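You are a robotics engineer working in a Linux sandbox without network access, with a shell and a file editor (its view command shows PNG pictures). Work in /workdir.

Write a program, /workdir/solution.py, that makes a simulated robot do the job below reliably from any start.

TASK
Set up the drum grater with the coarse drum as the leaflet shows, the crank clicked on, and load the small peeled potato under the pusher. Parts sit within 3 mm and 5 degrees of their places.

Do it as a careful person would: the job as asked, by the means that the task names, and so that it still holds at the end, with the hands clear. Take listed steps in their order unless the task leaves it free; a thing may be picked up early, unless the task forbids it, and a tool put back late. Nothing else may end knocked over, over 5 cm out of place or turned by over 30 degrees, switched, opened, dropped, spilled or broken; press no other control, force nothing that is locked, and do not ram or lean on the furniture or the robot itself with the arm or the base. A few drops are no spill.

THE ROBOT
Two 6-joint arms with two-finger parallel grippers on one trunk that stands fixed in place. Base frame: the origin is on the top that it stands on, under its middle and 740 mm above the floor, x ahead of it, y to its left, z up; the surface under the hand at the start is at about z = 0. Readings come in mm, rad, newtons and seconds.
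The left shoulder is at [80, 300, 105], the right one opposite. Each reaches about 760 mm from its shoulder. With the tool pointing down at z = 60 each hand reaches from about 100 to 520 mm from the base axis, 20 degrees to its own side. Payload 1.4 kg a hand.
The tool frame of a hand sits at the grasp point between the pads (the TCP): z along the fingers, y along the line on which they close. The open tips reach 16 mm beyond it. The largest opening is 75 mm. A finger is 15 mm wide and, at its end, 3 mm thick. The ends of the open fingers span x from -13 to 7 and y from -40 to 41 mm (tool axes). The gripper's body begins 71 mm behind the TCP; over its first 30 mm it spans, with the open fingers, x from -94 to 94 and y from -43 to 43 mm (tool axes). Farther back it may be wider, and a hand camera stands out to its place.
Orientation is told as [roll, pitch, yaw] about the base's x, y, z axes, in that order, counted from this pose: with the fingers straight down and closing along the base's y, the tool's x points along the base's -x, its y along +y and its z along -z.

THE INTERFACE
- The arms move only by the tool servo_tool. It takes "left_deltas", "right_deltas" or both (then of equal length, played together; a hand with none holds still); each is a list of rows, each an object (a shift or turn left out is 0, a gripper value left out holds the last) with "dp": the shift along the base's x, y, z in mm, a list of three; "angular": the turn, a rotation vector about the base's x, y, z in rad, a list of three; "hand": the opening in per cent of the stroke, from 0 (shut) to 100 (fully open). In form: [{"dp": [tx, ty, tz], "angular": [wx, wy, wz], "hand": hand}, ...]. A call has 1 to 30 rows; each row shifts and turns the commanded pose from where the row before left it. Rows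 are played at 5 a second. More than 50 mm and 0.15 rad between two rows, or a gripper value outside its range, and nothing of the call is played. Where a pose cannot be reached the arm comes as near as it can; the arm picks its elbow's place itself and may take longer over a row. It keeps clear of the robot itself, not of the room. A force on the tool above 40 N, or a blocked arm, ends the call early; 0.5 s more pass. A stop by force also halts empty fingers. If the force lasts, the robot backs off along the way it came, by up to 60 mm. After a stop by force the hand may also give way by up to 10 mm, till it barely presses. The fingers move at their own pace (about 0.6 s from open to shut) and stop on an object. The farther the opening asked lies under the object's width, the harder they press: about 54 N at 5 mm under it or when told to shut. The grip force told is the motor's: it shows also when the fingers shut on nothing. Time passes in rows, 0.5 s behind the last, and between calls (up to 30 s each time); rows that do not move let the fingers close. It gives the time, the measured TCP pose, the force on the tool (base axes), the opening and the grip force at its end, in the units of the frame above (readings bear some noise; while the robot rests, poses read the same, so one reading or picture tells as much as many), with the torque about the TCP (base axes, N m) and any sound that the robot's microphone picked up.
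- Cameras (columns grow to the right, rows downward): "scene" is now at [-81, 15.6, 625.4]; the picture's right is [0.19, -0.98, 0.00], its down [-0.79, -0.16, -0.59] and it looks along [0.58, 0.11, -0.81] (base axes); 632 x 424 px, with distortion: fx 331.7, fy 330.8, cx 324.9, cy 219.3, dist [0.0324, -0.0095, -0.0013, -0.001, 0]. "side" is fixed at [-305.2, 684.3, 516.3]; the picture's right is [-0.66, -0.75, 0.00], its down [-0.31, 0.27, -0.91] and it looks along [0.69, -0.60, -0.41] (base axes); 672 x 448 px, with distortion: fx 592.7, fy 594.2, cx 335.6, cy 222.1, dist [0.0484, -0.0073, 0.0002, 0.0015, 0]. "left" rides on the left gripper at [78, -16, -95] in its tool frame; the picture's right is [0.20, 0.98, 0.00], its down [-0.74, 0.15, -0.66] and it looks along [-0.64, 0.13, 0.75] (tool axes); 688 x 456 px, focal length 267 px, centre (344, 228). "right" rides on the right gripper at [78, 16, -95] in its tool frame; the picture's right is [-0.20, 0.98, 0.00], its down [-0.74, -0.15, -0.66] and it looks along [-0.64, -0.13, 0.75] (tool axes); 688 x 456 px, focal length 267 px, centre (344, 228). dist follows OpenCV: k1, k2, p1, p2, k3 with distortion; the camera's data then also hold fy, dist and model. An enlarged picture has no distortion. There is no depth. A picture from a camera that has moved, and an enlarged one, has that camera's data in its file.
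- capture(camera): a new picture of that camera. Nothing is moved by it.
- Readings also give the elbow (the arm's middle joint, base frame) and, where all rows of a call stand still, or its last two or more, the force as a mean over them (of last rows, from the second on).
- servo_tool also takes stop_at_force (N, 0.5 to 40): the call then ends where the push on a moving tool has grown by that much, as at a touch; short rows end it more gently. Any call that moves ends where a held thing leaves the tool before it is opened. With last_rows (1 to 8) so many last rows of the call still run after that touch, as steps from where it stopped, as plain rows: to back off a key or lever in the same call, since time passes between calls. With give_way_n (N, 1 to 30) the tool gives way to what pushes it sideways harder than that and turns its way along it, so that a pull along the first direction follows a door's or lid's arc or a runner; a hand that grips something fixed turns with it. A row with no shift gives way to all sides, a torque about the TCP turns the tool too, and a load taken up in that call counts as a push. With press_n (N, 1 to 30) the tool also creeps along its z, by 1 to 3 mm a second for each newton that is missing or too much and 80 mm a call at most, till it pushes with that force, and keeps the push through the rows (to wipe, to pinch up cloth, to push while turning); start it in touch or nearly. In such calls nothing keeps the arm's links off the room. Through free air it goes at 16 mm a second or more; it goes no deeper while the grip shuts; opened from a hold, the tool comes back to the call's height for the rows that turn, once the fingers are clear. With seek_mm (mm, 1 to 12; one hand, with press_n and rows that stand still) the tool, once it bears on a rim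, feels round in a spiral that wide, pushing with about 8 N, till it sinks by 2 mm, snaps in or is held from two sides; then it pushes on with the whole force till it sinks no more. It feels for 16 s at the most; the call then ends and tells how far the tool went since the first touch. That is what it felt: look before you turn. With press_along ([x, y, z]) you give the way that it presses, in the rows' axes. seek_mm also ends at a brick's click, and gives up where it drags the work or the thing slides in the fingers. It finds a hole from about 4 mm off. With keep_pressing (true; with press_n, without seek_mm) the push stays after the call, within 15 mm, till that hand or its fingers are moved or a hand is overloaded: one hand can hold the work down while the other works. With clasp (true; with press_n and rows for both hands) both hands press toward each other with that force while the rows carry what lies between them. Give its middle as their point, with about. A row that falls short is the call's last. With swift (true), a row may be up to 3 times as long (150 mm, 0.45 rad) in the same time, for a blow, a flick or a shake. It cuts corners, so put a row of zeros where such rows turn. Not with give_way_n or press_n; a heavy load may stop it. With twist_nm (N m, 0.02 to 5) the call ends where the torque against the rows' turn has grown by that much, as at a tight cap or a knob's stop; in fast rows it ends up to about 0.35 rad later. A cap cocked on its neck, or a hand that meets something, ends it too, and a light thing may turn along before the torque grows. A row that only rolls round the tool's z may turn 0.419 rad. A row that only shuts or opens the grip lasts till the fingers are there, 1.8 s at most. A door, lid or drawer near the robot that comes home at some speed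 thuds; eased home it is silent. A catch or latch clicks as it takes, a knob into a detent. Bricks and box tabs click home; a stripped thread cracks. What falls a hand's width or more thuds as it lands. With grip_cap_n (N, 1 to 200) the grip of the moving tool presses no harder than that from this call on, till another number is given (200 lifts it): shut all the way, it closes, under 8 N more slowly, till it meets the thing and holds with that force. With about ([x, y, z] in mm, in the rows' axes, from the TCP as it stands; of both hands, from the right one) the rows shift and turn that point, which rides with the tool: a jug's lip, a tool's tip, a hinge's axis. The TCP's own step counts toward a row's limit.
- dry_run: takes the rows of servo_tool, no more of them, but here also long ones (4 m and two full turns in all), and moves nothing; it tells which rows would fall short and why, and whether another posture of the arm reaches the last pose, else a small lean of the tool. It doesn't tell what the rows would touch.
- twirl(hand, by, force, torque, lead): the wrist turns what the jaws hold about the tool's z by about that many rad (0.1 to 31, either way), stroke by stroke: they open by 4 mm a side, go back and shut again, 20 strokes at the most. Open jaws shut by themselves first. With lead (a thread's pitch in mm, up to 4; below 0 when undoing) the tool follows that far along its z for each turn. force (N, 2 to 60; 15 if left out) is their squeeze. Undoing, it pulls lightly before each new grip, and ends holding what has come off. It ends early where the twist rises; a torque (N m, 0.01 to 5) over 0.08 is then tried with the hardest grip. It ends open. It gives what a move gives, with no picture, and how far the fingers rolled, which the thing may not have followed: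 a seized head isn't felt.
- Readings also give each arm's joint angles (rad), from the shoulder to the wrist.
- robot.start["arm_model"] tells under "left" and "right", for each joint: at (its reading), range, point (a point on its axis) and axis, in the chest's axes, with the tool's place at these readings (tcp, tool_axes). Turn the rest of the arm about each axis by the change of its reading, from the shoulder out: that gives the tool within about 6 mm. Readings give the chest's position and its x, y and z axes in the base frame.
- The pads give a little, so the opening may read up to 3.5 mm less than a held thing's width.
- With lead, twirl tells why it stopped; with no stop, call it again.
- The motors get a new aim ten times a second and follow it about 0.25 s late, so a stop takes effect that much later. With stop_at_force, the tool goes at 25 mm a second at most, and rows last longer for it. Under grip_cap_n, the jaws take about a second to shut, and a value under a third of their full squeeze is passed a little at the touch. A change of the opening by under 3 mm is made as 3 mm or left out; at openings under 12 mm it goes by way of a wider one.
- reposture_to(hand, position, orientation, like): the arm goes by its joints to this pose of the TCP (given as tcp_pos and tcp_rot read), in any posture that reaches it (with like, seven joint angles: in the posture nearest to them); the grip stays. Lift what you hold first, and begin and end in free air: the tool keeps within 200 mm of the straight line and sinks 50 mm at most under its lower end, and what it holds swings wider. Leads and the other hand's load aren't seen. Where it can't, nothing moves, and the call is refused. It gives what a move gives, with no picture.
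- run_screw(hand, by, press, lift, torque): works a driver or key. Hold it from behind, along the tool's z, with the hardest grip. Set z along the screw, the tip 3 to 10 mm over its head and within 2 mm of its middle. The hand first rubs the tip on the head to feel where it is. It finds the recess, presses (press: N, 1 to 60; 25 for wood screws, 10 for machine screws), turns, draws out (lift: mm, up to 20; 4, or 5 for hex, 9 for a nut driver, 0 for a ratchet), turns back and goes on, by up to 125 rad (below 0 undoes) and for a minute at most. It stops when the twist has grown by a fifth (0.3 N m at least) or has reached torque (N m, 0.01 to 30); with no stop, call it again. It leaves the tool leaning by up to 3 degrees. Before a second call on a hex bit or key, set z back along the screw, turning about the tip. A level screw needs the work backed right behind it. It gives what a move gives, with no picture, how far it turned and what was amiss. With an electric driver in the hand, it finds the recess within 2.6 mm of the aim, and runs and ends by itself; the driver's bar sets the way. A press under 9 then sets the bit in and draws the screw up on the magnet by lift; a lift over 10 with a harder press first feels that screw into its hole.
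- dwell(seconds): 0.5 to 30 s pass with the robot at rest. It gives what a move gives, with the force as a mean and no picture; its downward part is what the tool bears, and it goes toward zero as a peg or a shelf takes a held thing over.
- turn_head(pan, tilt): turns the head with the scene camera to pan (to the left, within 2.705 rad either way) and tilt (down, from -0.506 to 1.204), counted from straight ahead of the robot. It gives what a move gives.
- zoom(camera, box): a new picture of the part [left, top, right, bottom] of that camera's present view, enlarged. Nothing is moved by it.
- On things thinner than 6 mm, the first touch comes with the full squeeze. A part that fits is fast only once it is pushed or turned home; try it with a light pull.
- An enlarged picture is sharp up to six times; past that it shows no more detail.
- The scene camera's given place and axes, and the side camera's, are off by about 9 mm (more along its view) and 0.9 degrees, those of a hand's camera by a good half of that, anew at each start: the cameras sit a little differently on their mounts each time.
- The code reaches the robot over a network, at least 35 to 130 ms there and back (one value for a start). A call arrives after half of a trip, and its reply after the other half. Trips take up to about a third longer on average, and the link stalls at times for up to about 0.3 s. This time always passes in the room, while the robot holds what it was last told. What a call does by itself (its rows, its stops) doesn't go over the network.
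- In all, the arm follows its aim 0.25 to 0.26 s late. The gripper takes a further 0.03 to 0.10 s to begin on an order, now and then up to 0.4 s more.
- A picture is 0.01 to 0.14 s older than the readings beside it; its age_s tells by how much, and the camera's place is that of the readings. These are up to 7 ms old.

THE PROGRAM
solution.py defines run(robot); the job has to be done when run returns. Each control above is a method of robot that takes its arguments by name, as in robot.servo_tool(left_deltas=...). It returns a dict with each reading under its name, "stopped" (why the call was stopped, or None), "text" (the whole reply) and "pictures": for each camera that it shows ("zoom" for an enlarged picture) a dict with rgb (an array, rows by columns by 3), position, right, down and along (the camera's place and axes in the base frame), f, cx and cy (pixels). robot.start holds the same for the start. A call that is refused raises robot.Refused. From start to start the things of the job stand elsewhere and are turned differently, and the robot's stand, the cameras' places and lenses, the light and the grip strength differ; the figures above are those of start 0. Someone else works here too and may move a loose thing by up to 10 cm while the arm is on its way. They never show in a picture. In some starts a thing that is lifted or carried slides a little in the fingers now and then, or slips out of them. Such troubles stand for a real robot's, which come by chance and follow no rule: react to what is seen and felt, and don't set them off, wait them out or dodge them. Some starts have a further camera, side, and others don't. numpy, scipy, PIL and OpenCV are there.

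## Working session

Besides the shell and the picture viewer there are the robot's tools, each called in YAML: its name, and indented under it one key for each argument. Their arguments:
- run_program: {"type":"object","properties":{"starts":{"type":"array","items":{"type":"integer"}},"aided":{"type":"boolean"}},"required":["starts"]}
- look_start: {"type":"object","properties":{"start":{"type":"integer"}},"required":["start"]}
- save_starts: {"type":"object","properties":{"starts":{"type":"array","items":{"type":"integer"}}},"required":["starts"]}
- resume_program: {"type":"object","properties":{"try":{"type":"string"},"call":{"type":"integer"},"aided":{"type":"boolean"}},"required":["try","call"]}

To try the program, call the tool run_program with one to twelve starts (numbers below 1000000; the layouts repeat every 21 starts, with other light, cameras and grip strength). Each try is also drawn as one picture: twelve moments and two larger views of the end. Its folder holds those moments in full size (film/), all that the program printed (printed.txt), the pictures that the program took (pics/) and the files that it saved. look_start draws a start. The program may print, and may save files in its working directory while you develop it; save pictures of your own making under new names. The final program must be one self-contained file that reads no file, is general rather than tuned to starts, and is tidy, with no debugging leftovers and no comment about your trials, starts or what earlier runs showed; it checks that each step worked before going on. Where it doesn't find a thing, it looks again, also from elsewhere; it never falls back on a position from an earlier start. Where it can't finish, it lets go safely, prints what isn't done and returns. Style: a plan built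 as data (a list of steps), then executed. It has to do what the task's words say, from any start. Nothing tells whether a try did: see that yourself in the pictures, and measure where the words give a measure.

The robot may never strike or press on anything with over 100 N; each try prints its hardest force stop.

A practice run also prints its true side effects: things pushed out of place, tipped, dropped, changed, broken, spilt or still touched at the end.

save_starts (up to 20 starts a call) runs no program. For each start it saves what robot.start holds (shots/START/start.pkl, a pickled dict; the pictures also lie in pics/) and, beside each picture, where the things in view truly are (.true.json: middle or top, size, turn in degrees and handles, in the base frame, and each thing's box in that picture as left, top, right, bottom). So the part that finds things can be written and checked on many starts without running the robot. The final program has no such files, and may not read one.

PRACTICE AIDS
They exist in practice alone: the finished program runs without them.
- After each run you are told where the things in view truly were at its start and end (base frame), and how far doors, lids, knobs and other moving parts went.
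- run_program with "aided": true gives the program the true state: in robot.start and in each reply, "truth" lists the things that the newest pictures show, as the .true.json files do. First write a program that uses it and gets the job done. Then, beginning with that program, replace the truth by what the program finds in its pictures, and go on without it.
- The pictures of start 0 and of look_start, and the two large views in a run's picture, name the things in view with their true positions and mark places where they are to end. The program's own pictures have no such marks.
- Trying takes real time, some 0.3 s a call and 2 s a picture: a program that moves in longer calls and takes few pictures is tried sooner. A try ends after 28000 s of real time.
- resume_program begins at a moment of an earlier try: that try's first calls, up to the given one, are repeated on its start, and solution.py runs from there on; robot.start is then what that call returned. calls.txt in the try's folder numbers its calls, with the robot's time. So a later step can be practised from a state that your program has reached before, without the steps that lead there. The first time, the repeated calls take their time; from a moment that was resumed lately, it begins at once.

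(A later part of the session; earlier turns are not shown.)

```bash
cd /workdir; ls; wc -l src/*.py; ls runs | tail -20; cat tools/b.sh tools/full.sh; cat tools/build.py
```

```text
__pycache__
pics
runs
shots
solution.py
src
start0
tools
view
   166 src/a_geom.py
   206 src/b_shape.py
   248 src/c_parts.py
   175 src/d_view.py
    66 src/dev_basic.py
    50 src/dev_d2.py
    26 src/dev_drop.py
    16 src/dev_e1.py
    27 src/dev_e10.py
    22 src/dev_e11.py
    24 src/dev_e2.py
    54 src/dev_e3.py
    35 src/dev_e4.py
    37 src/dev_e5.py
    24 src/dev_e6.py
    30 src/dev_e7.py
    27 src/dev_e8.py
    35 src/dev_e9.py
   106 src/dev_log.py
    11 src/dev_r1.py
    24 src/dev_r2.py
     7 src/dev_run.py
    18 src/dev_truth.py
   209 src/e_fit.py
   104 src/f_space.py
   294 src/g_arm.py
   461 src/h_sight.py
   276 src/i_grasp.py
   583 src/j_job.py
    42 src/k_plan.py
    23 src/kin0.py
  3426 total
030_start49
030_start51
030_start53
030_start57
031_start13
031_start14
031_start16
031_start17
031_start19
032_start16
033_start41
033_start55
033_start56
033_start58
033_start59
034_start0
034_start1
034_start2
034_start41
034_start8
#!/bin/sh
cd /workdir; python tools/build.py a_geom b_shape c_parts d_view e_fit f_space g_arm h_sight i_grasp j_job "$@"; python -m pyflakes solution.py 2>/dev/null | head; python -m py_compile solution.py
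#!/bin/sh
/workdir/tools/b.sh dev_log k_plan dev_run
import sys
open('/workdir/solution.py','w').write('\n\n'.join(open(f'/workdir/src/{n}.py').read().strip('\n')+'\n' for n in sys.argv[1:]))
```

```bash
cd /workdir; cat src/j_job.py
```

```text
# ----------------------------------------------------------------------------
# Skills
# ----------------------------------------------------------------------------

# Postures that keep the right arm out of the head's view; the second bares what the first hides.
PARKED = np.array([[-1.65, -0.1, 1.55, 1.3, 0, 0], [-2.35, 0.25, 1.25, 1.4, 0, 0]])
WAITING = np.array([-0.95, -0.3, 1.45, 1.35, 0, 0])    # with a part in the hand, over the table
SQUEEZE = {'potato': 5}
EMPTY = 1.2                     # shut fingers that hold nothing read less than this
BASE_YAW = -90 * DEG            # the drum's side to the left, the crank's to the right, the pin's to the robot
BASE_REACH = (255, 320)         # how far ahead both hands get at all sides of the grater
SLIDING = slack((3, 1.2, 3), (2.5, 5, 2.5))
# Where a part is offered, try after try, beside the place at which its seat is seen.
PECKS = [(0, 0), (0, 0), (1.4, 0), (-1.4, 0), (0, 1.4), (0, -1.4), (1.8, 1.8), (-1.8, -1.8), (1.8, -1.8), (-1.8, 1.8)]


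class Job:
    def __init__(self, robot):
        self.body = Body(robot)
        self.sight, self.arms = Sight(self.body), self.body.arms
        self.grips, self.exits, self.watchers = {}, {}, []
        self.origins, self.goes, self.is_clicked = [], 0, False

    # Moving about

    def obstacles(self, arm, *apart):
        other = self.arms[OTHER[arm.side]]
        things = [*self.sight.things, *self.sight.cradles.values(), *FEET, TRUNK, other.hand, other.links]
        return [t for t in things if t is not arm.held and t not in apart]

    def travel(self, arm, q):
        path = Space(arm, self.obstacles(arm)).route(arm.q, q)
        if path is None:
            raise Trouble('the %s arm finds no free way' % arm.side)
        for posture in path:
            self.body.play({arm: arm.along_joints(posture)})

    def park(self, *arms, posture=0):
        for arm in arms:
            q = (WAITING if arm.held else PARKED[posture]) * (-SIDE[arm.side], 1, 1, 1, 1, 1)
            if np.abs(q - arm.q).max() > 0.1:
                self.travel(arm, q)

    def unfold(self):
        """Raises both hands clear of whatever lies under them, and swings them aside."""
        paths = {}
        for arm in self.arms.values():
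            H = arm.hand.T
            across = np.cross(Z, unit((H[:3, 3] - column(arm.side)) * [1, 1, 0]))
            if H[2, 3] < 200:
                paths[arm] = arm.along_line(nudged(H, np.concatenate([(220 - H[2, 3]) * Z, -0.45 * across])), 14)
        if paths:
            self.body.play(paths)
        self.body.play({arm: arm.along_joints(PARKED[0] * (-SIDE[side], 1, 1, 1, 1, 1))
                        for side, arm in self.arms.items()})
        self.sight.calibrate_hands()

    def tidy_up(self):
        """Frees both hands from whatever they were at, and parks them; a part that is well held stays in its hand."""
        self.watchers = []
        for arm in sorted(self.arms.values(), key=lambda a: a.held is None):
            if arm.held:
                self.withdraw(arm)
            if arm in self.grips and not arm.held:
                self.body.relax(arm)
                self.body.fingers([arm], self.grips.pop(arm).opening, 20)
            self.leave(arm)
        for arm in sorted(self.arms.values(), key=lambda a: a.held is not None):
            self.park(arm)
        for arm in self.arms.values():
            if arm.held and (self.goes > 1 or not succeeds(self.check_hold, arm)):
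                self.set_aside(arm)

    def take_stock(self):
        """Looks over the whole table; while a part is missing, again with the arms elsewhere, then from the hands."""
        self.tidy_up()
        self.sight.survey()
        if self.sight.missing():
            self.park(*self.arms.values(), posture=1)
            self.sight.survey()
        if 'potato' in self.sight.missing() and self.is_on('crank') and not self.is_on('pusher'):
            succeeds(self.peek)
        for _ in range(4):
            self.park(*self.arms.values())
            if self.sight.missing():
                succeeds(self.look_about)
        self.park(*self.arms.values())
        self.is_clicked = self.is_clicked and self.is_on('crank')

    # Looking

    def see(self, things, arm):
        """Looks at things from a hand and from the head, and makes sure that they are where they were."""
        around = [t for t in self.sight.things if t not in things
                  and (t.name in ('board', 'base') or on_seat(t) and t.name != 'potato')]
        arms = [*self.watchers, arm]
        cameras = [self.sight.head, *(a.camera for a in arms)]
        if any(np.linalg.norm(a.hand.slack[:3], 2) > 5 for a in arms):
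            self.sight.look(things, cameras, around, wide=True)
        self.sight.look(things, cameras, around)

    def vantages(self, arm, spot, slopes, *more_obstacles):
        """Free postures in which a hand's camera looks past its fingers at a spot, downward by these many degrees."""
        eyes = np.array([frame(spot, rot(a * DEG * Z) @ rot(b * DEG * Y) @ X, Z) @ turn(c * DEG * Z) @ pose(-back * Z)
                         for a in range(0, 360, 15) for b in slopes for c in range(0, 360, 30) for back in (210, 280)])
        glances = np.array([turn(np.array(angles) * DEG) for angles in ((-22, 0, 0), (-8, 35, 0), (-8, -35, 0))])
        q, room = inverse(arm.side, (eyes[:, None] @ glances).reshape(-1, 4, 4) @ inv(arm.camera.local))
        q = q[room > 0.25]
        q = q[::len(q) // 500 + 1]
        return q[Space(arm, [*self.obstacles(arm), *more_obstacles]).clearance(q) > 35] if len(q) else q

    def look_about(self):
        """Searches with a free hand's camera where the table has been seen least well."""
        def news(arm, q):
            screens = [t for t in self.sight.scenery() if t not in (arm.hand, arm.links)] + arm.ghost(q)[:1]
            shown = self.sight.coverage(arm.camera, forward(arm.side, q) @ arm.camera.local, screens)
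            return (shown * self.sight.unseen ** 2).sum()

        choices = []
        for arm in filter(lambda a: not a.held, self.arms.values()):
            q, room = inverse(arm.side, forward(arm.side, Space.random.uniform(Q_LOW, Q_HIGH, (150000, 6))))
            eyes = forward(arm.side, q) @ arm.camera.local
            is_over = (np.abs(eyes[:, :3, 3] - (280, 0, 400)) < (200, 450, 70)).all(1) & (eyes[:, 2, 2] < -0.75)
            q = q[is_over & (room > 0.2)][:300]
            choices += [(arm, posture) for posture in q[Space(arm, self.obstacles(arm)).clearance(q) > 40]]
        arm, q = max(choices, key=lambda choice: news(*choice))
        LOG.append('news %.1f of %d' % (news(arm, q), len(choices)))  # DEV
        self.travel(arm, q)
        self.sight.seek(arm.camera)

    def peek(self):
        """Looks for the potato down the hopper with a hand's camera, for the head sees too little of it."""
        housing = self.sight['housing']
        mouth = apply(housing.T, at(z=156))
        choices = [(arm, q) for arm in self.arms.values() for q in self.vantages(arm, mouth, (75, 85))
                   if not hidden_by(arm.ghost(q)[:1], apply(forward(arm.side, q), arm.camera.local[:3, 3]),
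                                    circle(mouth, 35, Z, 8)).any()]
        arm, q = min(choices, key=lambda choice: np.linalg.norm(choice[1] - choice[0].q))
        self.travel(arm, q)
        self.see([housing], arm)
        self.sight.is_seated('potato', self.sight.close_up(arm.camera, [housing]))

    def watch(self, arm, end):
        """Brings the idle hand to where its camera sees from the side how a held part meets its seat."""
        idle, thing, seat = self.arms[OTHER[arm.side]], arm.held, SEATS[arm.held.name]
        parent, head = self.sight[seat.on], self.sight.head.T[:3, 3]
        mouth = apply(parent.T, apply(seat.local, seat.lead) - seat.touch * seat.way)
        q = self.vantages(idle, mouth, (0, 15, 30, 45), *arm.ghost(arm.solve(end)))
        marks = np.vstack([apply(t.T, t.shape.skin(12)) for t in (thing, parent)])
        marks = marks[np.argsort(np.linalg.norm(marks - mouth, axis=1))[:70]]
        screens = [t for t in self.sight.scenery() if t not in (thing, parent, idle.hand, idle.links)]

        def worth(posture):
            eye = apply(forward(idle.side, posture), idle.camera.local[:3, 3])
            own = idle.ghost(posture)
            shown = 1 - hidden_by(screens + own[:1], eye, marks).mean() - hidden_by(own, head, marks).mean()
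            aside = np.linalg.norm(np.cross(unit(eye - mouth), unit(head - mouth)))
            return shown * aside ** 2 - 0.0005 * np.linalg.norm(eye - mouth) - 0.03 * np.linalg.norm(posture - idle.q)

        best = max(q, key=worth, default=None)
        LOG.append('watch %.2f of %d' % (worth(best) if len(q) else 0, len(q)))  # DEV
        if len(q) and worth(best) > 0.15 and succeeds(self.travel, idle, best):
            self.watchers = [idle]

    def check_hold(self, arm, *others):
        """Looks how the part lies in the fingers, for it may have slid."""
        loosen(arm.held, SLIDING, at())
        self.see([arm.held, *others], arm)

    # Handling

    def reach(self, arm, thing, grip, within=1.6):
        """Brings the fingers to their places on a thing, by eye."""
        self.body.fingers([arm], grip.opening, 20)
        expected = thing.centre
        arm.tried.append(thing.T @ grip.local)
        self.travel(arm, arm.solve(thing.T @ grip.local @ pose(-grip.back * Z)))
        self.grips[arm], self.exits[arm] = grip, [arm.hand.T]
        self.see([thing], arm)
        if np.linalg.norm(thing.centre - expected) > 22:
            raise Trouble('the %s lies otherwise than it seemed' % thing.name)
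        rest = apply(thing.T @ grip.local, hand_skin(arm.side, int(grip.opening))[1])
        if clearance(rest, self.obstacles(arm, thing), 0) < 1.5 + 0.3 * np.linalg.norm(thing.centre - expected).clip(0, 12):
            raise Trouble('the %s hand has no room at the %s' % (arm.side, thing.name))
        spare = 0
        for back in (grip.back - 12, 0, 0):
            T = thing.T @ grip.local @ pose(-back * Z)
            if gap(arm.hand.T, T @ pose(-spare * Z))[0] < within:
                break
            if self.body.settle(arm, T @ pose(-spare * Z)) > 2.2 and not back:
                spare = 1.5
                self.body.line(arm, arm.hand.T @ pose(-6 * Z), 3)
                if self.body.settle(arm, T @ pose(-spare * Z)) > 5:
                    raise Trouble('the %s hand is held off the %s' % (arm.side, thing.name))
            self.see([thing], arm)
        arm.tried.pop()

    def close_on(self, arm, thing, grip, force):
        self.body.fingers([arm], 0, force)
        LOG.append('opening %.1f' % arm.opening)  # DEV
        leeway = 11 if arm.tried else 5
        if not max(grip.width - leeway, EMPTY) < arm.opening < min(grip.width + leeway, grip.opening - 2):
            arm.tried.append(arm.hand.T)
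            raise Trouble('the fingers did not close on the %s' % thing.name)

    def pick(self, arm, thing, grip, may_return=True):
        self.reach(arm, thing, grip)
        self.close_on(arm, thing, grip, SQUEEZE.get(thing.name, 200))
        self.origins, self.goes, self.exits[arm] = [thing.T] * may_return, 0, [shifted(arm.hand.T, LIFT * Z)]
        thing.attach(arm.hand)
        thing.slack, arm.held = slack(2, 8) * (not may_return), thing
        self.leave(arm)
        self.check_hold(arm)

    def leave(self, arm):
        """Takes a hand out into free air by the way that it came."""
        for T in self.exits.pop(arm, ()):
            self.body.line(arm, T, 5, partly=True)

    def let_go(self, arm, parent=None):
        thing, arm.held = arm.held, None
        if thing:
            thing.attach(parent)
            thing.slack = np.zeros((6, 6))
            loosen(thing, slack(2, 2.5))
        self.exits[arm] = [arm.hand.T @ pose(-self.grips[arm].back * Z)]
        self.body.relax(arm)
        self.body.fingers([arm], self.grips.pop(arm).opening, 20)
        self.leave(arm)

    def as_held(self, arm):
        return self.grips[arm]._replace(local=inv(arm.held.local))

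    def hand_over(self, giver, posture, grip):
        """Holds a part out, and has the other hand take it."""
        thing, taker = giver.held, self.arms[OTHER[giver.side]]
        self.travel(giver, posture)
        self.check_hold(giver)
        self.watchers = [giver]
        self.reach(taker, thing, grip)
        self.close_on(taker, thing, grip, SQUEEZE.get(thing.name, 200))
        self.watchers, self.exits[taker], taker.held = [], [], thing
        self.let_go(giver, taker.hand)
        self.park(giver)
        self.check_hold(taker)

    def put_down(self, arm, T):
        """Sets the held part down at T; if it cannot be seen in the fingers, the hand feels its way from higher up."""
        thing = arm.held
        self.travel(arm, arm.solve(shifted(T, LIFT * Z) @ inv(thing.local)))
        height = 7 if succeeds(self.check_hold, arm) else 30
        self.exits[arm] = [arm.hand.T]
        self.body.settle(arm, shifted(T, height * Z) @ inv(thing.local))
        lead = apply(thing.local, thing.shape.centre)
        self.body.advance(arm, shifted(T, -6 * Z) @ inv(thing.local), -Z, lead, lambda left: 2, lambda left: 0.5)
        self.let_go(arm)
        self.sight.forget(thing)
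        self.park(arm)

    def withdraw(self, arm):
        """Draws the held part back into free air, unless it has left the fingers or sticks on its seat."""
        thing = arm.held
        self.body.fingers([arm], 0, SQUEEZE.get(thing.name, 200))
        LOG.append('opening %.1f' % arm.opening)  # DEV
        if arm.opening < EMPTY:
            arm.held, arm.tried = None, []
            return self.sight.forget(thing)
        for T in self.exits.pop(arm, ()):
            way = unit(T[:3, 3] - arm.hand.T[:3, 3])
            if self.body.advance(arm, T, way, at(), lambda left: 8, lambda left: 0.3) > 12:
                self.let_go(arm)
                return self.sight.forget(thing)

    def set_aside(self, arm):
        """Sets the held part down: where it was, else steadily on a free spot, else there as it hangs in the hand."""
        thing, spots = arm.held, self.free_spots(arm.held)
        corners = np.vstack([apply(thing.local, thing.shape.corners), finger_skin(round(arm.opening)) + 3 * Z])
        hanging = [pose(spot + corners[:, 2].max() * Z, rot(yaw * DEG * Z) @ TOOL_DOWN) @ thing.local
                   for spot in spots for yaw in range(0, 360, 30)]
        steady = rest_poses(thing.name, spots).reshape(-1, 4, 4)
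        for poses in (*(variants(thing.name, T) for T in self.origins), steady, hanging):
            cost = prospects(arm, thing.name, [self.as_held(arm)], np.array(poses), LIFT * Z, self.obstacles(arm), 0.2)
            if np.isfinite(cost.min()):
                return self.put_down(arm, poses[cost.argmin()])
        raise Trouble('there is no place to set the %s down' % thing.name)

    def free_spots(self, thing):
        """A few places, far apart, where a thing can be set down."""
< truncated lines 289-293 >
....min([t.shape.height_over(apply(inv(t.T), grid + 15 * Z), 200) for t in others], 0)
        for spot in grid[np.argsort(-np.minimum(room, 120) + 0.1 * np.abs(grid[:, 1]))][:(room > radius).sum()]:
            if len(spots) < 5 and all(np.linalg.norm(spot - s) > 130 for s in spots) and self.sight.is_bare(spot, radius):
                spots.append(spot)
        homes = [apply(T, thing.shape.centre) for T in (self.origins if thing.parent else [thing.T])]
        return spots + [at(*p[:2], self.sight.level(p)) for p in homes if thing.name not in CRADLES or not spots]

    def itinerary(self, thing, strict):
        obstacles = {arm: self.obstacles(arm, thing) for arm in self.arms.values()}
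        return Itinerary(thing, self.sight[SEATS[thing.name].on].T, obstacles, lambda: self.free_spots(thing), strict)

    def take_up(self, thing):
        """Picks a part up by the grip that best leads to its seat: with less room to spare, or anyhow, if need be."""
        self.sight.note_cradle(thing)
        for strict in (1.0, 0.6, 0.2):
            cost, arm, grip, start = self.itinerary(thing, strict).first_grip()
            if np.isfinite(cost):
                thing.attach(None, start)
                return self.pick(arm, thing, grip)
        ways = functools.partial(grips, thing.name, with_odd=True)
        arm, grip = self.approach(thing, ways, variants(thing.name, thing.T), LIFT * Z, strict=0.3)
        self.pick(arm, thing, grip, may_return=False)

    def fetch(self, name):
        """Gets a part into a hand in such a way that it can go to its seat; gives the arm."""
        for _ in range(8):
            thing, arm = self.sight[name], next((arm for arm in self.arms.values() if arm.held), None)
            if arm is None:
                self.take_up(thing)
                continue
            cost, kind, *where = self.itinerary(thing, 1.0).next_leg(arm, self.as_held(arm))
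            if not np.isfinite(cost):
                self.goes = 2
                raise Trouble('the %s lies askew in the fingers' % name)
            if kind == 'seat':
                self.goes += 1
                return arm
            if kind == 'pass':
                self.hand_over(arm, *where)
            else:
                self.put_down(arm, *where)
                self.take_stock()
        raise Trouble('no grip on the %s leads to its place' % name)

    def free_hands(self, keep=None):
        """Sets down whatever is held, but for the part of this name."""
        for arm in self.arms.values():
            if arm.held and arm.held.name != keep:
                self.set_aside(arm)
                self.take_stock()

    def insert(self, arm, backer=None):
        """Brings the held part before its seat, lines it up by eye and feels it in; against a backer, till it clicks."""
        thing = arm.held
        seat, parent = SEATS[thing.name], self.sight[SEATS[thing.name].on]
        ends, extra, back = goals(thing.name, parent.T)
        cost = prospects(arm, thing.name, [self.as_held(arm)], ends, back, self.obstacles(arm), 0.3)[:, 0] + extra
        if not np.isfinite(cost.min()):
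            raise Trouble('the %s lies askew in the fingers' % thing.name)
        end = inv(parent.T) @ ends[cost.argmin()]

        def hand_at(distance):
            return parent.T @ shifted(end, (seat.short - distance) * seat.way) @ inv(thing.local)

        def lead():
            return apply(thing.local, seat.lead)

        def limit(distance):
            return seat.push if (distance < over + 7 if backer else over - 1 < distance < entry - 5) else seat.nudge

        arm.tried.append(hand_at(seat.short))
        self.travel(arm, arm.solve(hand_at(seat.clear + STAND_OFF)))
        self.exits[arm] = [arm.hand.T]
        if not backer and seat.play < 2:
            self.watch(arm, hand_at(seat.short))
        self.check_hold(arm, parent)
        across, over = np.eye(3)[seat.way == 0], 18 if backer else 0 if seat.short else 5
        entry, clicks = seat.touch - seat.short + over, self.body.clicks
        for peck in PECKS[:None if seat.play < 2 else 2]:
            aside, way = parent.T[:3, :3] @ (peck @ across), parent.T[:3, :3] @ seat.way
            for distance in (5, 5, 5) if any(peck) else (10, 5, 5, 5):
                self.body.settle(arm, shifted(hand_at(seat.touch + distance), aside), lead(), way)
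                self.see([thing, parent], arm)
                T = shifted(hand_at(seat.touch + distance), aside)
                off = np.linalg.norm(np.cross(apply(T, lead()) - apply(arm.hand.T, lead()), way))
                LOG.append('off %.1f %.1f' % (off, gap(T, arm.hand.T)[1] / DEG))  # DEV
                if distance < 10 and off < 1.0 and gap(T, arm.hand.T)[1] < 1.5 * DEG:
                    break
            left = self.body.advance(arm, shifted(hand_at(seat.short - over), aside), way, lead(), limit,
                                     lambda d: 1.0 if d > entry - 4 else 0.3, backer) - over
            LOG.append('left %.1f' % left)  # DEV
            self.body.relax(*filter(None, (arm, backer)))
            if self.body.clicks > clicks if backer else left < max(4, 0.3 * (seat.touch - seat.short)):
                return
            self.body.line(arm, shifted(arm.hand.T, (left + seat.short - seat.touch - 8) * way), 4)
            self.check_hold(arm, parent)
        raise Trouble('the %s does not go in' % thing.name)

    def approach(self, thing, ways, poses, travel, sides=SIDE, strict=1.0):
        """The best arm and way of those given to take hold of a part; the part is turned to suit it."""
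        costs = {side: prospects(self.arms[side], thing.name, ways(side), poses, travel,
                                 self.obstacles(self.arms[side], thing), strict) for side in sides}
        side = min(sides, key=lambda s: costs[s].min())
        if not np.isfinite(costs[side].min()):
            for arm in self.arms.values():
                arm.tried = []
            raise Trouble('no hand gets at the %s' % thing.name)
        start, k = np.unravel_index(costs[side].argmin(), costs[side].shape)
        thing.attach(thing.parent, poses[start])
        return self.arms[side], ways(side)[k]

    def bear_on(self, thing, sides=SIDE):
        """Brings the fingertips of a hand just before the place where a part is pushed home; gives the arm."""
        way = thing.parent.T[:3, :3] @ SEATS[thing.name].way
        arm, grip = self.approach(thing, functools.partial(pushes, thing.name), variants(thing.name, thing.T),
                                  max(0, miss(thing)[0]) * way, sides)
        self.reach(arm, thing, grip._replace(local=shifted(grip.local, -6 * way @ thing.T[:3, :3])))
        self.exits[arm].insert(0, arm.hand.T)
        return arm

    def push(self, arm, thing, force, backer=None):
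        """Pushes a part along its way with the fingertips till it goes no farther."""
        way, short = thing.parent.T[:3, :3] @ SEATS[thing.name].way, max(0, miss(thing)[0])
        lead = apply(inv(arm.hand.T), apply(thing.T, self.grips[arm].point) - 6 * way)
        spare = 4 + 0.35 * force
        left = self.body.advance(arm, shifted(arm.hand.T, (6 + short + spare) * way), way, lead,
                                 lambda d: force, lambda d: 0.7, backer)
        thing.local = shifted(thing.local, np.clip(short + spare - left, 0, short) * SEATS[thing.name].way)
        reseat(thing, 0.7, 2.5)

    def brace_drum(self):
        """Bears on the drum's rim, so that the drum stays in while the crank is pushed on; gives the arm."""
        backer = self.bear_on(self.sight['drum'], ['left'])
        self.push(backer, self.sight['drum'], 2)
        return backer

    # The steps

    def base_way(self, base):
        """Poses through which the base can slide and turn to stand well for the work."""
        others = [t for t in (*self.sight.things, *FEET, TRUNK) if base not in t.lineage()]
        here, yaw = base.T[:3, 3], yaw_of(base.T)
        rim = base.shape.solids[0].corners[:24] * (1, 1, 0)
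        rim = np.concatenate([np.linspace(rim, np.roll(rim, 1, 0), 7).reshape(-1, 3)[::2] + h * Z for h in (5, 30)])

        def room(poses):
            points = apply(np.array(poses), rim).reshape(-1, 3)
            return np.min([t.shape.height_over(apply(inv(t.T), points)) for t in others], 0).reshape(len(poses), -1).min(1)

        def leg(a, b, yaw_a, yaw_b):
            count = int(max(np.linalg.norm(b - a) / 9, abs(yaw_b - yaw_a) / (9 * DEG))) + 1
            return [pose(a + t * (b - a), rot((yaw_a + t * (yaw_b - yaw_a)) * Z)) for t in np.arange(1, count + 1) / count]

        grid = here + np.array([at(x, y) for x in range(-120, 121, 8) for y in range(-104, 105, 8)])
        free = room([pose(spot, rot(BASE_YAW * Z)) for spot in grid])
        cost = (np.abs(grid[:, 0] - np.clip(grid[:, 0], *BASE_REACH)) + 3 * np.maximum(0, 22 - free)
                + 0.15 * np.linalg.norm(grid - here, axis=1) + np.where(free > 6, 0, 1e3))
        there, swing = grid[cost.argmin()], wrap(BASE_YAW - yaw)
        if abs(swing) < 12 * DEG and np.linalg.norm(there - here) < 28:
            return []
        best, least = None, room([base.T])[0] - 1
        for pivot in grid[np.argsort(np.linalg.norm(grid - here, axis=1) + np.linalg.norm(grid - there, axis=1))][:400:3]:
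            for end in (yaw + swing, yaw + swing - math.copysign(2 * math.pi, swing))[:1 + (abs(swing) > 2.4)]:
                turning = leg(pivot, pivot, yaw, end)
                way = leg(here, pivot, yaw, yaw) + turning + leg(pivot, there, end, end)
                worth = min(room(turning).min(), 16) - 0.12 * len(way)
                if (best is None or worth > best[0]) and room(way).min() > min(least, 5):
                    best = worth, way
        if best is None:
            raise Trouble('there is no room to turn the base')
        return best[1]

    def set_base(self, name):
        """Slides the base round by its post, most of its weight taken off."""
        base = self.sight[name]
        for _ in range(5):
            way, choices = self.base_way(base), []
            if not way:
                return
            for side, arm in self.arms.items():
                ways = [g for g in grips('base', side) if g.local[2, 2] < -0.75]
                cost = prospects(arm, 'base', ways, np.array([base.T] + way), at(), self.obstacles(arm, base))
                for grip, along in zip(ways, cost.T):
                    count = int(np.cumprod(np.isfinite(along)).sum())
                    choices.append((count - 0.5 * along[:count].max(initial=0), count, side, grip))
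            _, count, side, grip = max(choices, key=lambda choice: choice[0])
            if count < 2:
                raise Trouble('no hand can take the base by its post')
            arm = self.arms[side]
            self.reach(arm, base, grip, 2.5)
            self.close_on(arm, base, grip, 200)
            held = inv(base.T) @ arm.hand.T
            lift = wrench_at(arm.hand.T, apply(base.T, at(35)), 7 * Z)
            try:
                self.body.drag(arm, [T @ held for T in way[:count - 1] + way[count - 2:count - 1]],
                               lift * (1, 1, 1, 0, 0, 0), [0, 1, 5], np.array([12, 12, 1200]))
            finally:
                T = arm.hand.T @ inv(held)
                base.local = pose(T[:3, 3] * (1, 1, 0), rot(yaw_of(T) * Z))
                loosen(base, level_slack(4, 4))
            self.let_go(arm)
            self.see([base], arm)
            self.park(arm)
        raise Trouble('the base does not come round')

    def fit(self, name):
        """Puts a part on its seat."""
        arm = self.fetch(name)
        thing, seat = arm.held, SEATS[name]
        self.insert(arm)
        self.let_go(arm, self.sight[seat.on])
        if name == 'potato':
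            self.sight.forget(thing)
            return self.peek()
        if seat.way[2]:
            thing.local = shifted(thing.local, miss(thing)[0] * seat.way)
        reseat(thing, 0.5, 2.5)
        self.see([thing, thing.parent], arm)

    def push_home(self, name):
        thing = self.sight[name]
        arm = self.bear_on(thing)
        self.push(arm, thing, SEATS[name].push)
        self.body.relax(arm)
        self.leave(arm)
        self.see([thing, thing.parent], arm)

    def slide_on_crank(self, name):
        """Pushes the crank on by its knob, against the other hand."""
        arm = self.fetch(name)
        crank = arm.held
        self.insert(arm, self.brace_drum())
        self.is_clicked = True
        self.let_go(arm, self.sight['housing'])
        self.sight.forget(crank)

    def click_crank(self, name):
        """Pushes the crank's hub with the fingertips, against the other hand, till it clicks or will go no farther."""
        backer, crank, clicks = self.brace_drum(), self.sight[name], self.body.clicks
        arm = self.bear_on(crank, ['right'])
        self.push(arm, crank, SEATS[name].push + 4, backer)
        self.body.relax(arm, backer)
        self.leave(arm)
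        self.see([crank, crank.parent], arm)
        self.is_clicked = self.body.clicks > clicks or miss(crank)[0] < 1.2

    def hang_crank(self, name):
        """Takes the knob lightly and brings it under the shaft; a little past, for the drum's play springs back."""
        crank, seat = self.sight[name], SEATS[name]
        past = turn(math.copysign(1.8 * DEG, -apply(crank.local, KNOB)[1]) * X)

        def home():
            return crank.parent.T @ shifted(seat.local @ past, -miss(crank)[0] * seat.way)

        def swing():
            return apply(home(), KNOB) - apply(crank.T, KNOB)

        def ways(side):
            return [grip for grip in grips(name, side) if grip.point is KNOB and abs(grip.local[1, 1]) > 0.45]

        arm, grip = self.approach(crank, ways, crank.T[None], swing())
        self.reach(arm, crank, grip)
        self.close_on(arm, crank, grip, 6)
        for _ in range(3):
            self.see([crank, crank.parent], arm)
            LOG.append('knob off %.1f' % miss(crank)[1])  # DEV
            if np.linalg.norm(swing()) < 1.3:
                break
            self.body.settle(arm, shifted(arm.hand.T, swing()))
            crank.attach(crank.parent, home())
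            loosen(crank, slack(0, (3, 0, 0)))
        self.let_go(arm)
        self.see([crank, crank.parent], arm)

    # What has been reached

    def base_stands(self, name):
        base = self.sight.get(name)
        return bool(base) and (any(thing.parent is base for thing in self.sight.things) or not self.base_way(base))

    def is_on(self, name):
        return self.sight.is_on(name)

    def is_home(self, name):
        return self.is_on(name) and miss(self.sight[name])[0] < (4 if name == 'pusher' else 2)

    def is_in_line(self, name):
        return self.is_on(name) and miss(self.sight[name])[1] < (3.2 if name == 'crank' else 2.3)

    def has_clicked(self, name):
        return self.is_clicked
```

```bash
cd /workdir; sed -n 284,298p src/j_job.py; cat src/k_plan.py src/dev_log.py src/dev_run.py src/dev_d2.py
```

```text
                return self.put_down(arm, poses[cost.argmin()])
        raise Trouble('there is no place to set the %s down' % thing.name)

    def free_spots(self, thing):
        """A few places, far apart, where a thing can be set down."""
        radius, spots = np.linalg.norm(np.sort(thing.shape.half)[1:]) + 8, []
        others = [t for t in (*self.sight.things, *FEET, TRUNK) if t is not thing and t.name != 'board']
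        grid = [at(x, y) for x in range(110, 440, 25) for y in range(-480, 481, 25)]
        grid = np.array([spot + self.sight.level(spot) * Z for spot in grid])
        room = np.min([t.shape.height_over(apply(inv(t.T), grid + 15 * Z), 200) for t in others], 0)
        for spot in grid[np.argsort(-np.minimum(room, 120) + 0.1 * np.abs(grid[:, 1]))][:(room > radius).sum()]:
            if len(spots) < 5 and all(np.linalg.norm(spot - s) > 130 for s in spots) and self.sight.is_bare(spot, radius):
                spots.append(spot)
        homes = [apply(T, thing.shape.centre) for T in (self.origins if thing.parent else [thing.T])]
        return spots + [at(*p[:2], self.sight.level(p)) for p in homes if thing.name not in CRADLES or not spots]
# ----------------------------------------------------------------------------
# The plan
# ----------------------------------------------------------------------------

# What a step is to do, how, with which part, how that is told, how often it is tried,
# and whether the later steps can go on without it.
Step = collections.namedtuple('Step', 'aim skill part is_done tries can_wait')
PLAN = [
    Step('turn the base to face the hands', Job.set_base, 'base', Job.base_stands, 4, True),
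    Step('set the bowl on the base', Job.fit, 'bowl', Job.is_on, 9, False),
    Step('centre the bowl in its ring', Job.fit, 'bowl', Job.is_in_line, 2, True),
    Step('set the housing on the post', Job.fit, 'housing', Job.is_on, 9, False),
    Step('press the housing down', Job.push_home, 'housing', Job.is_home, 2, True),
    Step('start the pin in its hole', Job.fit, 'pin', Job.is_on, 9, False),
    Step('push the pin home', Job.push_home, 'pin', Job.is_home, 4, True),
    Step('slide the coarse drum in', Job.fit, 'drum', Job.is_on, 9, False),
    Step('push the drum home', Job.push_home, 'drum', Job.is_home, 4, True),
    Step('push the crank on the shaft', Job.slide_on_crank, 'crank', Job.is_on, 9, False),
    Step('click the crank home', Job.click_crank, 'crank', Job.has_clicked, 3, True),
    Step('hang the crank straight down', Job.hang_crank, 'crank', Job.is_in_line, 3, True),
    Step('load the potato', Job.fit, 'potato', Job.is_on, 9, False),
    Step('set the pusher in the hopper', Job.fit, 'pusher', Job.is_on, 9, False),
    Step('ease the pusher down on the potato', Job.push_home, 'pusher', Job.is_home, 1, True),
]


def run(robot):
    job, tries = Job(robot), collections.Counter()
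    succeeds(job.unfold)
    while any(succeeds(job.take_stock) for _ in range(4)):
        open_steps = [step for step in PLAN if not step.is_done(job, step.part)]
        step = next((s for s in open_steps if tries[s] < s.tries or not s.can_wait), None)
        if step is None or tries[step] == step.tries:
            break
        tries[step] += 1
        if succeeds(job.free_hands, step.part) and succeeds(step.skill, job, step.part):
            for arm in job.arms.values():
                arm.shy, arm.tried = 0.0, []
    succeeds(job.free_hands)
    for step in PLAN:
        if not step.is_done(job, step.part):
            print('Not done: %s.' % step.aim)
import time, traceback, pickle
class Talk:
    def __init__(s,robot): s.r=robot; s.start=robot.start; s.Refused=robot.Refused; s.n=0; s.truth={t['name']:t for t in robot.start.get('truth',[])}; s.t=0
    def __getattr__(s,name):
        def f(**k):
            r=getattr(s.r,name)(**k); s.n+=1; s.t=r.get('time_s',s.t)
            odd=[l for l in r['text'].split('\n') if l and not l.startswith(('time_s','left_','right_','chest','head pan','truth')) and 'joints allow' not in l]
            if odd and name not in('capture','zoom'): LOG.append('<<%d %s>>'%(s.n,' | '.join(odd)[:300]))
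            for t in r.get('truth',[]): s.truth[t['name']]=t
            return r
        return f
FILE=open('log.txt','w'); T0=time.time(); TALK=[None]; DEPTH=[0]; COUNT=[0]; LAST=[None]
def flush():
    if LOG: FILE.write('  '*DEPTH[0]+'. '+' '.join(map(str,LOG))+'\n'); LOG.clear(); FILE.flush()
def say(*a):
    flush(); FILE.write('  '*DEPTH[0]+'[%d %.0fs %.0fr] '%(TALK[0].n,TALK[0].t,time.time()-T0)+' '.join(map(str,a))+'\n'); FILE.flush()
def brief(x):
    if isinstance(x,Arm): return x.side
    if isinstance(x,Frame): return x.name
    if isinstance(x,Grip): return 'grip(%s w%d back%d)'%(np.round(x.point),x.width,x.back)
    if isinstance(x,(str,int,float)): return str(x)
    return ''
def traced(cls,name):
    f=getattr(cls,name)
    def g(self,*a,**k):
        say(name,*map(brief,a)); DEPTH[0]+=1
        try: return f(self,*a,**k)
        except Trouble as e:
            if not hasattr(e,'told'): say('TROUBLE',e)
            e.told=1; raise
        except Exception as e:
            if not hasattr(e,'told'): say('CRASH',traceback.format_exc())
            e.told=1; raise
        finally: flush(); DEPTH[0]-=1
    setattr(cls,name,g)
for n in 'take_stock look_about pick put_down set_aside withdraw hand_over peek insert bear_on push set_base fit push_home let_go slide_on_crank click_crank hang_crank'.split():
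    if hasattr(Job,n): traced(Job,n)
def draw(view,things,scenery,tag):
    im=np.clip(view.rgb,0,255).astype(np.uint8)[...,::-1].copy()
    for t,ok in things:
        for p in Trace(view,t,scenery,260).pixels: cv2.circle(im,tuple(np.rint(p*16).astype(int).tolist()),10,(255,0,255) if ok else (0,255,255),-1,cv2.LINE_AA,4)
    cv2.imwrite('v%03d_%s.jpg'%(COUNT[0],tag),im,[cv2.IMWRITE_JPEG_QUALITY,88])
_match=match
def match(slacks,scenery,views,things,around):
    frames=list(slacks[0])
    allf=list(dict.fromkeys([g for f in [*frames,*scenery] for g in f.lineage()])); ix=allf.index
    def sh(f):
        if f.shape is None: return None
        if isinstance(f.shape,Balls): return ('balls',f.shape.centres,f.shape.radii)
        if f.name.endswith('hand'): return ('hand',f.name.split()[0],round(2*np.abs(f.shape.solids[5].corners[:,1]).min()))
        return ('shape',[k for k,v in SHAPES.items() if v is f.shape][0])
    pickle.dump(dict(frames=[(f.name,f.local,f.slack,ix(f.parent) if f.parent else None,sh(f)) for f in allf],free=[{ix(f):S for f,S in c.items()} for c in slacks],scenery=list(map(ix,scenery)),
        things=list(map(ix,things)),around=list(map(ix,around)),truth=dict(TALK[0].truth),
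        views=[(ix(v.camera),v.f,v.middle+0.5,v.white,cv2.imencode('.jpg',v.rgb,[cv2.IMWRITE_JPEG_QUALITY,97,cv2.IMWRITE_JPEG_SAMPLING_FACTOR,cv2.IMWRITE_JPEG_SAMPLING_FACTOR_444])[1]) for v in views]),open('look%03d.pkl'%COUNT[0],'wb'))
    r=_match(slacks,scenery,views,things,around); LAST[0]=r[0]; return r
def dump(self):
    pickle.dump(dict(call=TALK[0].n,things=[(t.name,t.T,t.parent and t.parent.name) for t in self.things],arms={a.side:(a.q,a.opening,a.camera.T,a.offset) for a in self.arms},head=self.head.T,head_slack=self.head.slack,cradles={k:v.T for k,v in self.cradles.items()}),open('state%03d.pkl'%COUNT[0],'wb'))
_look=Sight.look
def look(self,things,cameras,around=(),wide=False):
    COUNT[0]+=1; before={f:f.T for f in [*things,*cameras]}
    views=[]; cu=self.close_up
    def close_up(c,t):
        v=cu(c,t)
        if v: views.append(v)
        return v
    self.close_up=close_up
    err=None
    try: _look(self,things,cameras,around,wide)
    except Trouble as e: err=e
    finally: del self.close_up
    fit=LAST[0]
    out=[]
    for v in views:
        draw(v,[(t,(v,t) in fit.pairs) for t in [*things,*around]],self.scenery(),v.camera.name)
        out.append(v.camera.name[0]+':'+','.join('%s%d'%(t.name[:3],100*s) for (w,t),s in fit.support.items() if w is v))
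    c=cameras[-1]
    moved=['%s %.1f/%.1f'%(t.name[:3],np.linalg.norm(apply(inv(before[c])@before[t],t.shape.centre)-apply(inv(c.T)@t.T,t.shape.centre)),gap(inv(before[c])@before[t],inv(c.T)@t.T)[1]/DEG) for t in things[:2]]
    say('look',COUNT[0],*out,'|',*moved)
    dump(self)
    if err: raise err
    return fit
Sight.look=look
_survey=Sight.survey
def survey(self):
    r=_survey(self); COUNT[0]+=1; draw(self.view,[(t,1) for t in self.things],self.scenery(),'survey'); dump(self)
    say('survey',COUNT[0],'missing',self.missing(),*['%s%s'%(t.name[:3],('<%.1f %.1f>'%miss(t)) if on_seat(t) else str(np.round(t.centre).astype(int).tolist()).replace(' ','')) for t in self.things if t.name not in FLAT[:2]])
    return r
Sight.survey=survey
_pan=Sight.panorama
def panorama(self,camera,size):
    v=_pan(self,camera,size); LAST.append(v) if camera is not self.head else None
    return v
Sight.panorama=panorama
_seek=Sight.seek
def seek(self,camera):
    _seek(self,camera); COUNT[0]+=1; draw(LAST.pop(),[(t,1) for t in self.things],self.scenery(),'seek'); dump(self); say('seek',COUNT[0],camera.name,'missing',self.missing())
Sight.seek=seek
def restore(job,path):
    st=pickle.load(open(path,'rb')); S=job.sight
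    S.view=S.panorama(S.head,3); S.head.local=st['head']; S.head.slack=st.get('head_slack',slack(1.5,0.15))
    S.things=[Frame(n,T,SHAPES[n]) for n,T,p in st['things']]
    for t,(n,T,p) in zip(S.things,st['things']):
        if p: t.attach(S[p],T)
        loosen(t,level_slack(1,0.5) if n in FLAT else slack(1,1))
    for n,T in st.get('cradles',{}).items(): S.cradles[n]=Frame('cradle',T,CRADLES[n])
    job.__dict__.update(st.get('job',{}))
_run=run
def run(robot):
    TALK[0]=robot=Talk(robot)
    try: _run(robot)
    except Exception:
        say(traceback.format_exc()); print(traceback.format_exc()[-600:])
    import resource; say('end','MB',resource.getrusage(0).ru_maxrss//1024,'cpu',round(time.process_time()))
ORDER=['crank','pusher','pin','drum','housing','crank','bowl','potato','pin','pusher','drum','housing']
TRUE={'crank':'grater crank','pusher':'potato pusher','pin':'locking pin','drum':'coarse grating drum','housing':'grater housing','bowl':'small steel bowl','potato':'small peeled potato'}
GONE=set(); LIMIT=2400; EACH=2
_missing=Sight.missing
Sight.missing=lambda self:[n for n in _missing(self) if n not in GONE and n in WANT]
WANT=set(['base',*SEATS])
def parent_pose(job,name):
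    T=job.sight['base'].T
    return T if SEATS[name].on=='base' else T@SEATS['housing'].local
def itinerary(self,thing,strict):
    obstacles={arm:self.obstacles(arm,thing) for arm in self.arms.values()}
    return Itinerary(thing,parent_pose(self,thing.name),obstacles,lambda:self.free_spots(thing),strict)
Job.itinerary=itinerary
def drop(job,arm,rng):
    thing=arm.held; ends,extra,back=goals(thing.name,parent_pose(job,thing.name))
    cost=prospects(arm,thing.name,[job.as_held(arm)],ends,back,job.obstacles(arm),0.3)[:,0]+extra
    q=arm.solve(shifted(ends[cost.argmin()],back)@inv(thing.local))
    path=Space(arm,job.obstacles(arm)).route(arm.q,q) or [arm.q]
    left=int(rng.integers(2,22))
    for k,posture in enumerate(path):
        P=arm.along_joints(posture)
        if len(P)<=left and k<len(path)-1: job.body.play({arm:P}); left-=len(P); continue
        rows=[dict(r) for r in arm.rows(P[:min(left+2,int(0.8*len(P))+1)],NO_WRENCH)]
        rows[max(0,len(rows)-2)]['hand']=min(100,(arm.opening+25)/0.75)
        for i in range(0,len(rows),30): job.body.note(job.body.robot.servo_tool(**{arm.side+'_deltas':rows[i:i+30]}))
        break
    say('DROPPED',thing.name,np.round(thing.centre))
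    job.body.note(job.body.robot.servo_tool(**{arm.side+'_deltas':[{'hand':100},{},{},{},{}]}))
    arm.held=None; arm.tried=[]; arm.shy=0; job.sight.forget(thing); job.grips.pop(arm,None); job.exits.pop(arm,None)
def run(robot):
    rng=np.random.default_rng(int(abs(robot.start['left_tcp_pos'][0]*1000+robot.start['right_tcp_pos'][2]*10)))
    job=Job(robot); job.unfold(); job.take_stock()
    if not job.base_stands('base'): succeeds(job.set_base,'base')
    first=int(rng.integers(len(ORDER)))
    for name in (ORDER*3)[first:]:
        if name in GONE: continue
        if robot.t>LIMIT: break
        WANT.clear(); WANT.update(['base',name])
        for k in range(EACH+1):
            t0,got=robot.t,[]
            for n in range(6):
                succeeds(job.take_stock)
                t=robot.truth.get(TRUE[name],{}); th=job.sight.get(name)
                say('TRUTH',name,t.get('centre'),t.get('tilt'),'seen',th and np.round(th.centre),'up',th and np.round(th.T[2,:3],2),th and round(th.support,2))
                if succeeds(job.free_hands,name) and succeeds(lambda:got.append(job.fetch(name))): break
            say('CYCLE',name,k,'tries',n+1,'ok' if got else 'FAILED','%.0fs'%(robot.t-t0))
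            if not got: GONE.add(name); break
            if k<EACH: succeeds(drop,job,got[0],rng)
            else: job.goes=0; succeeds(job.set_aside,got[0])
print=lambda *a:None
```

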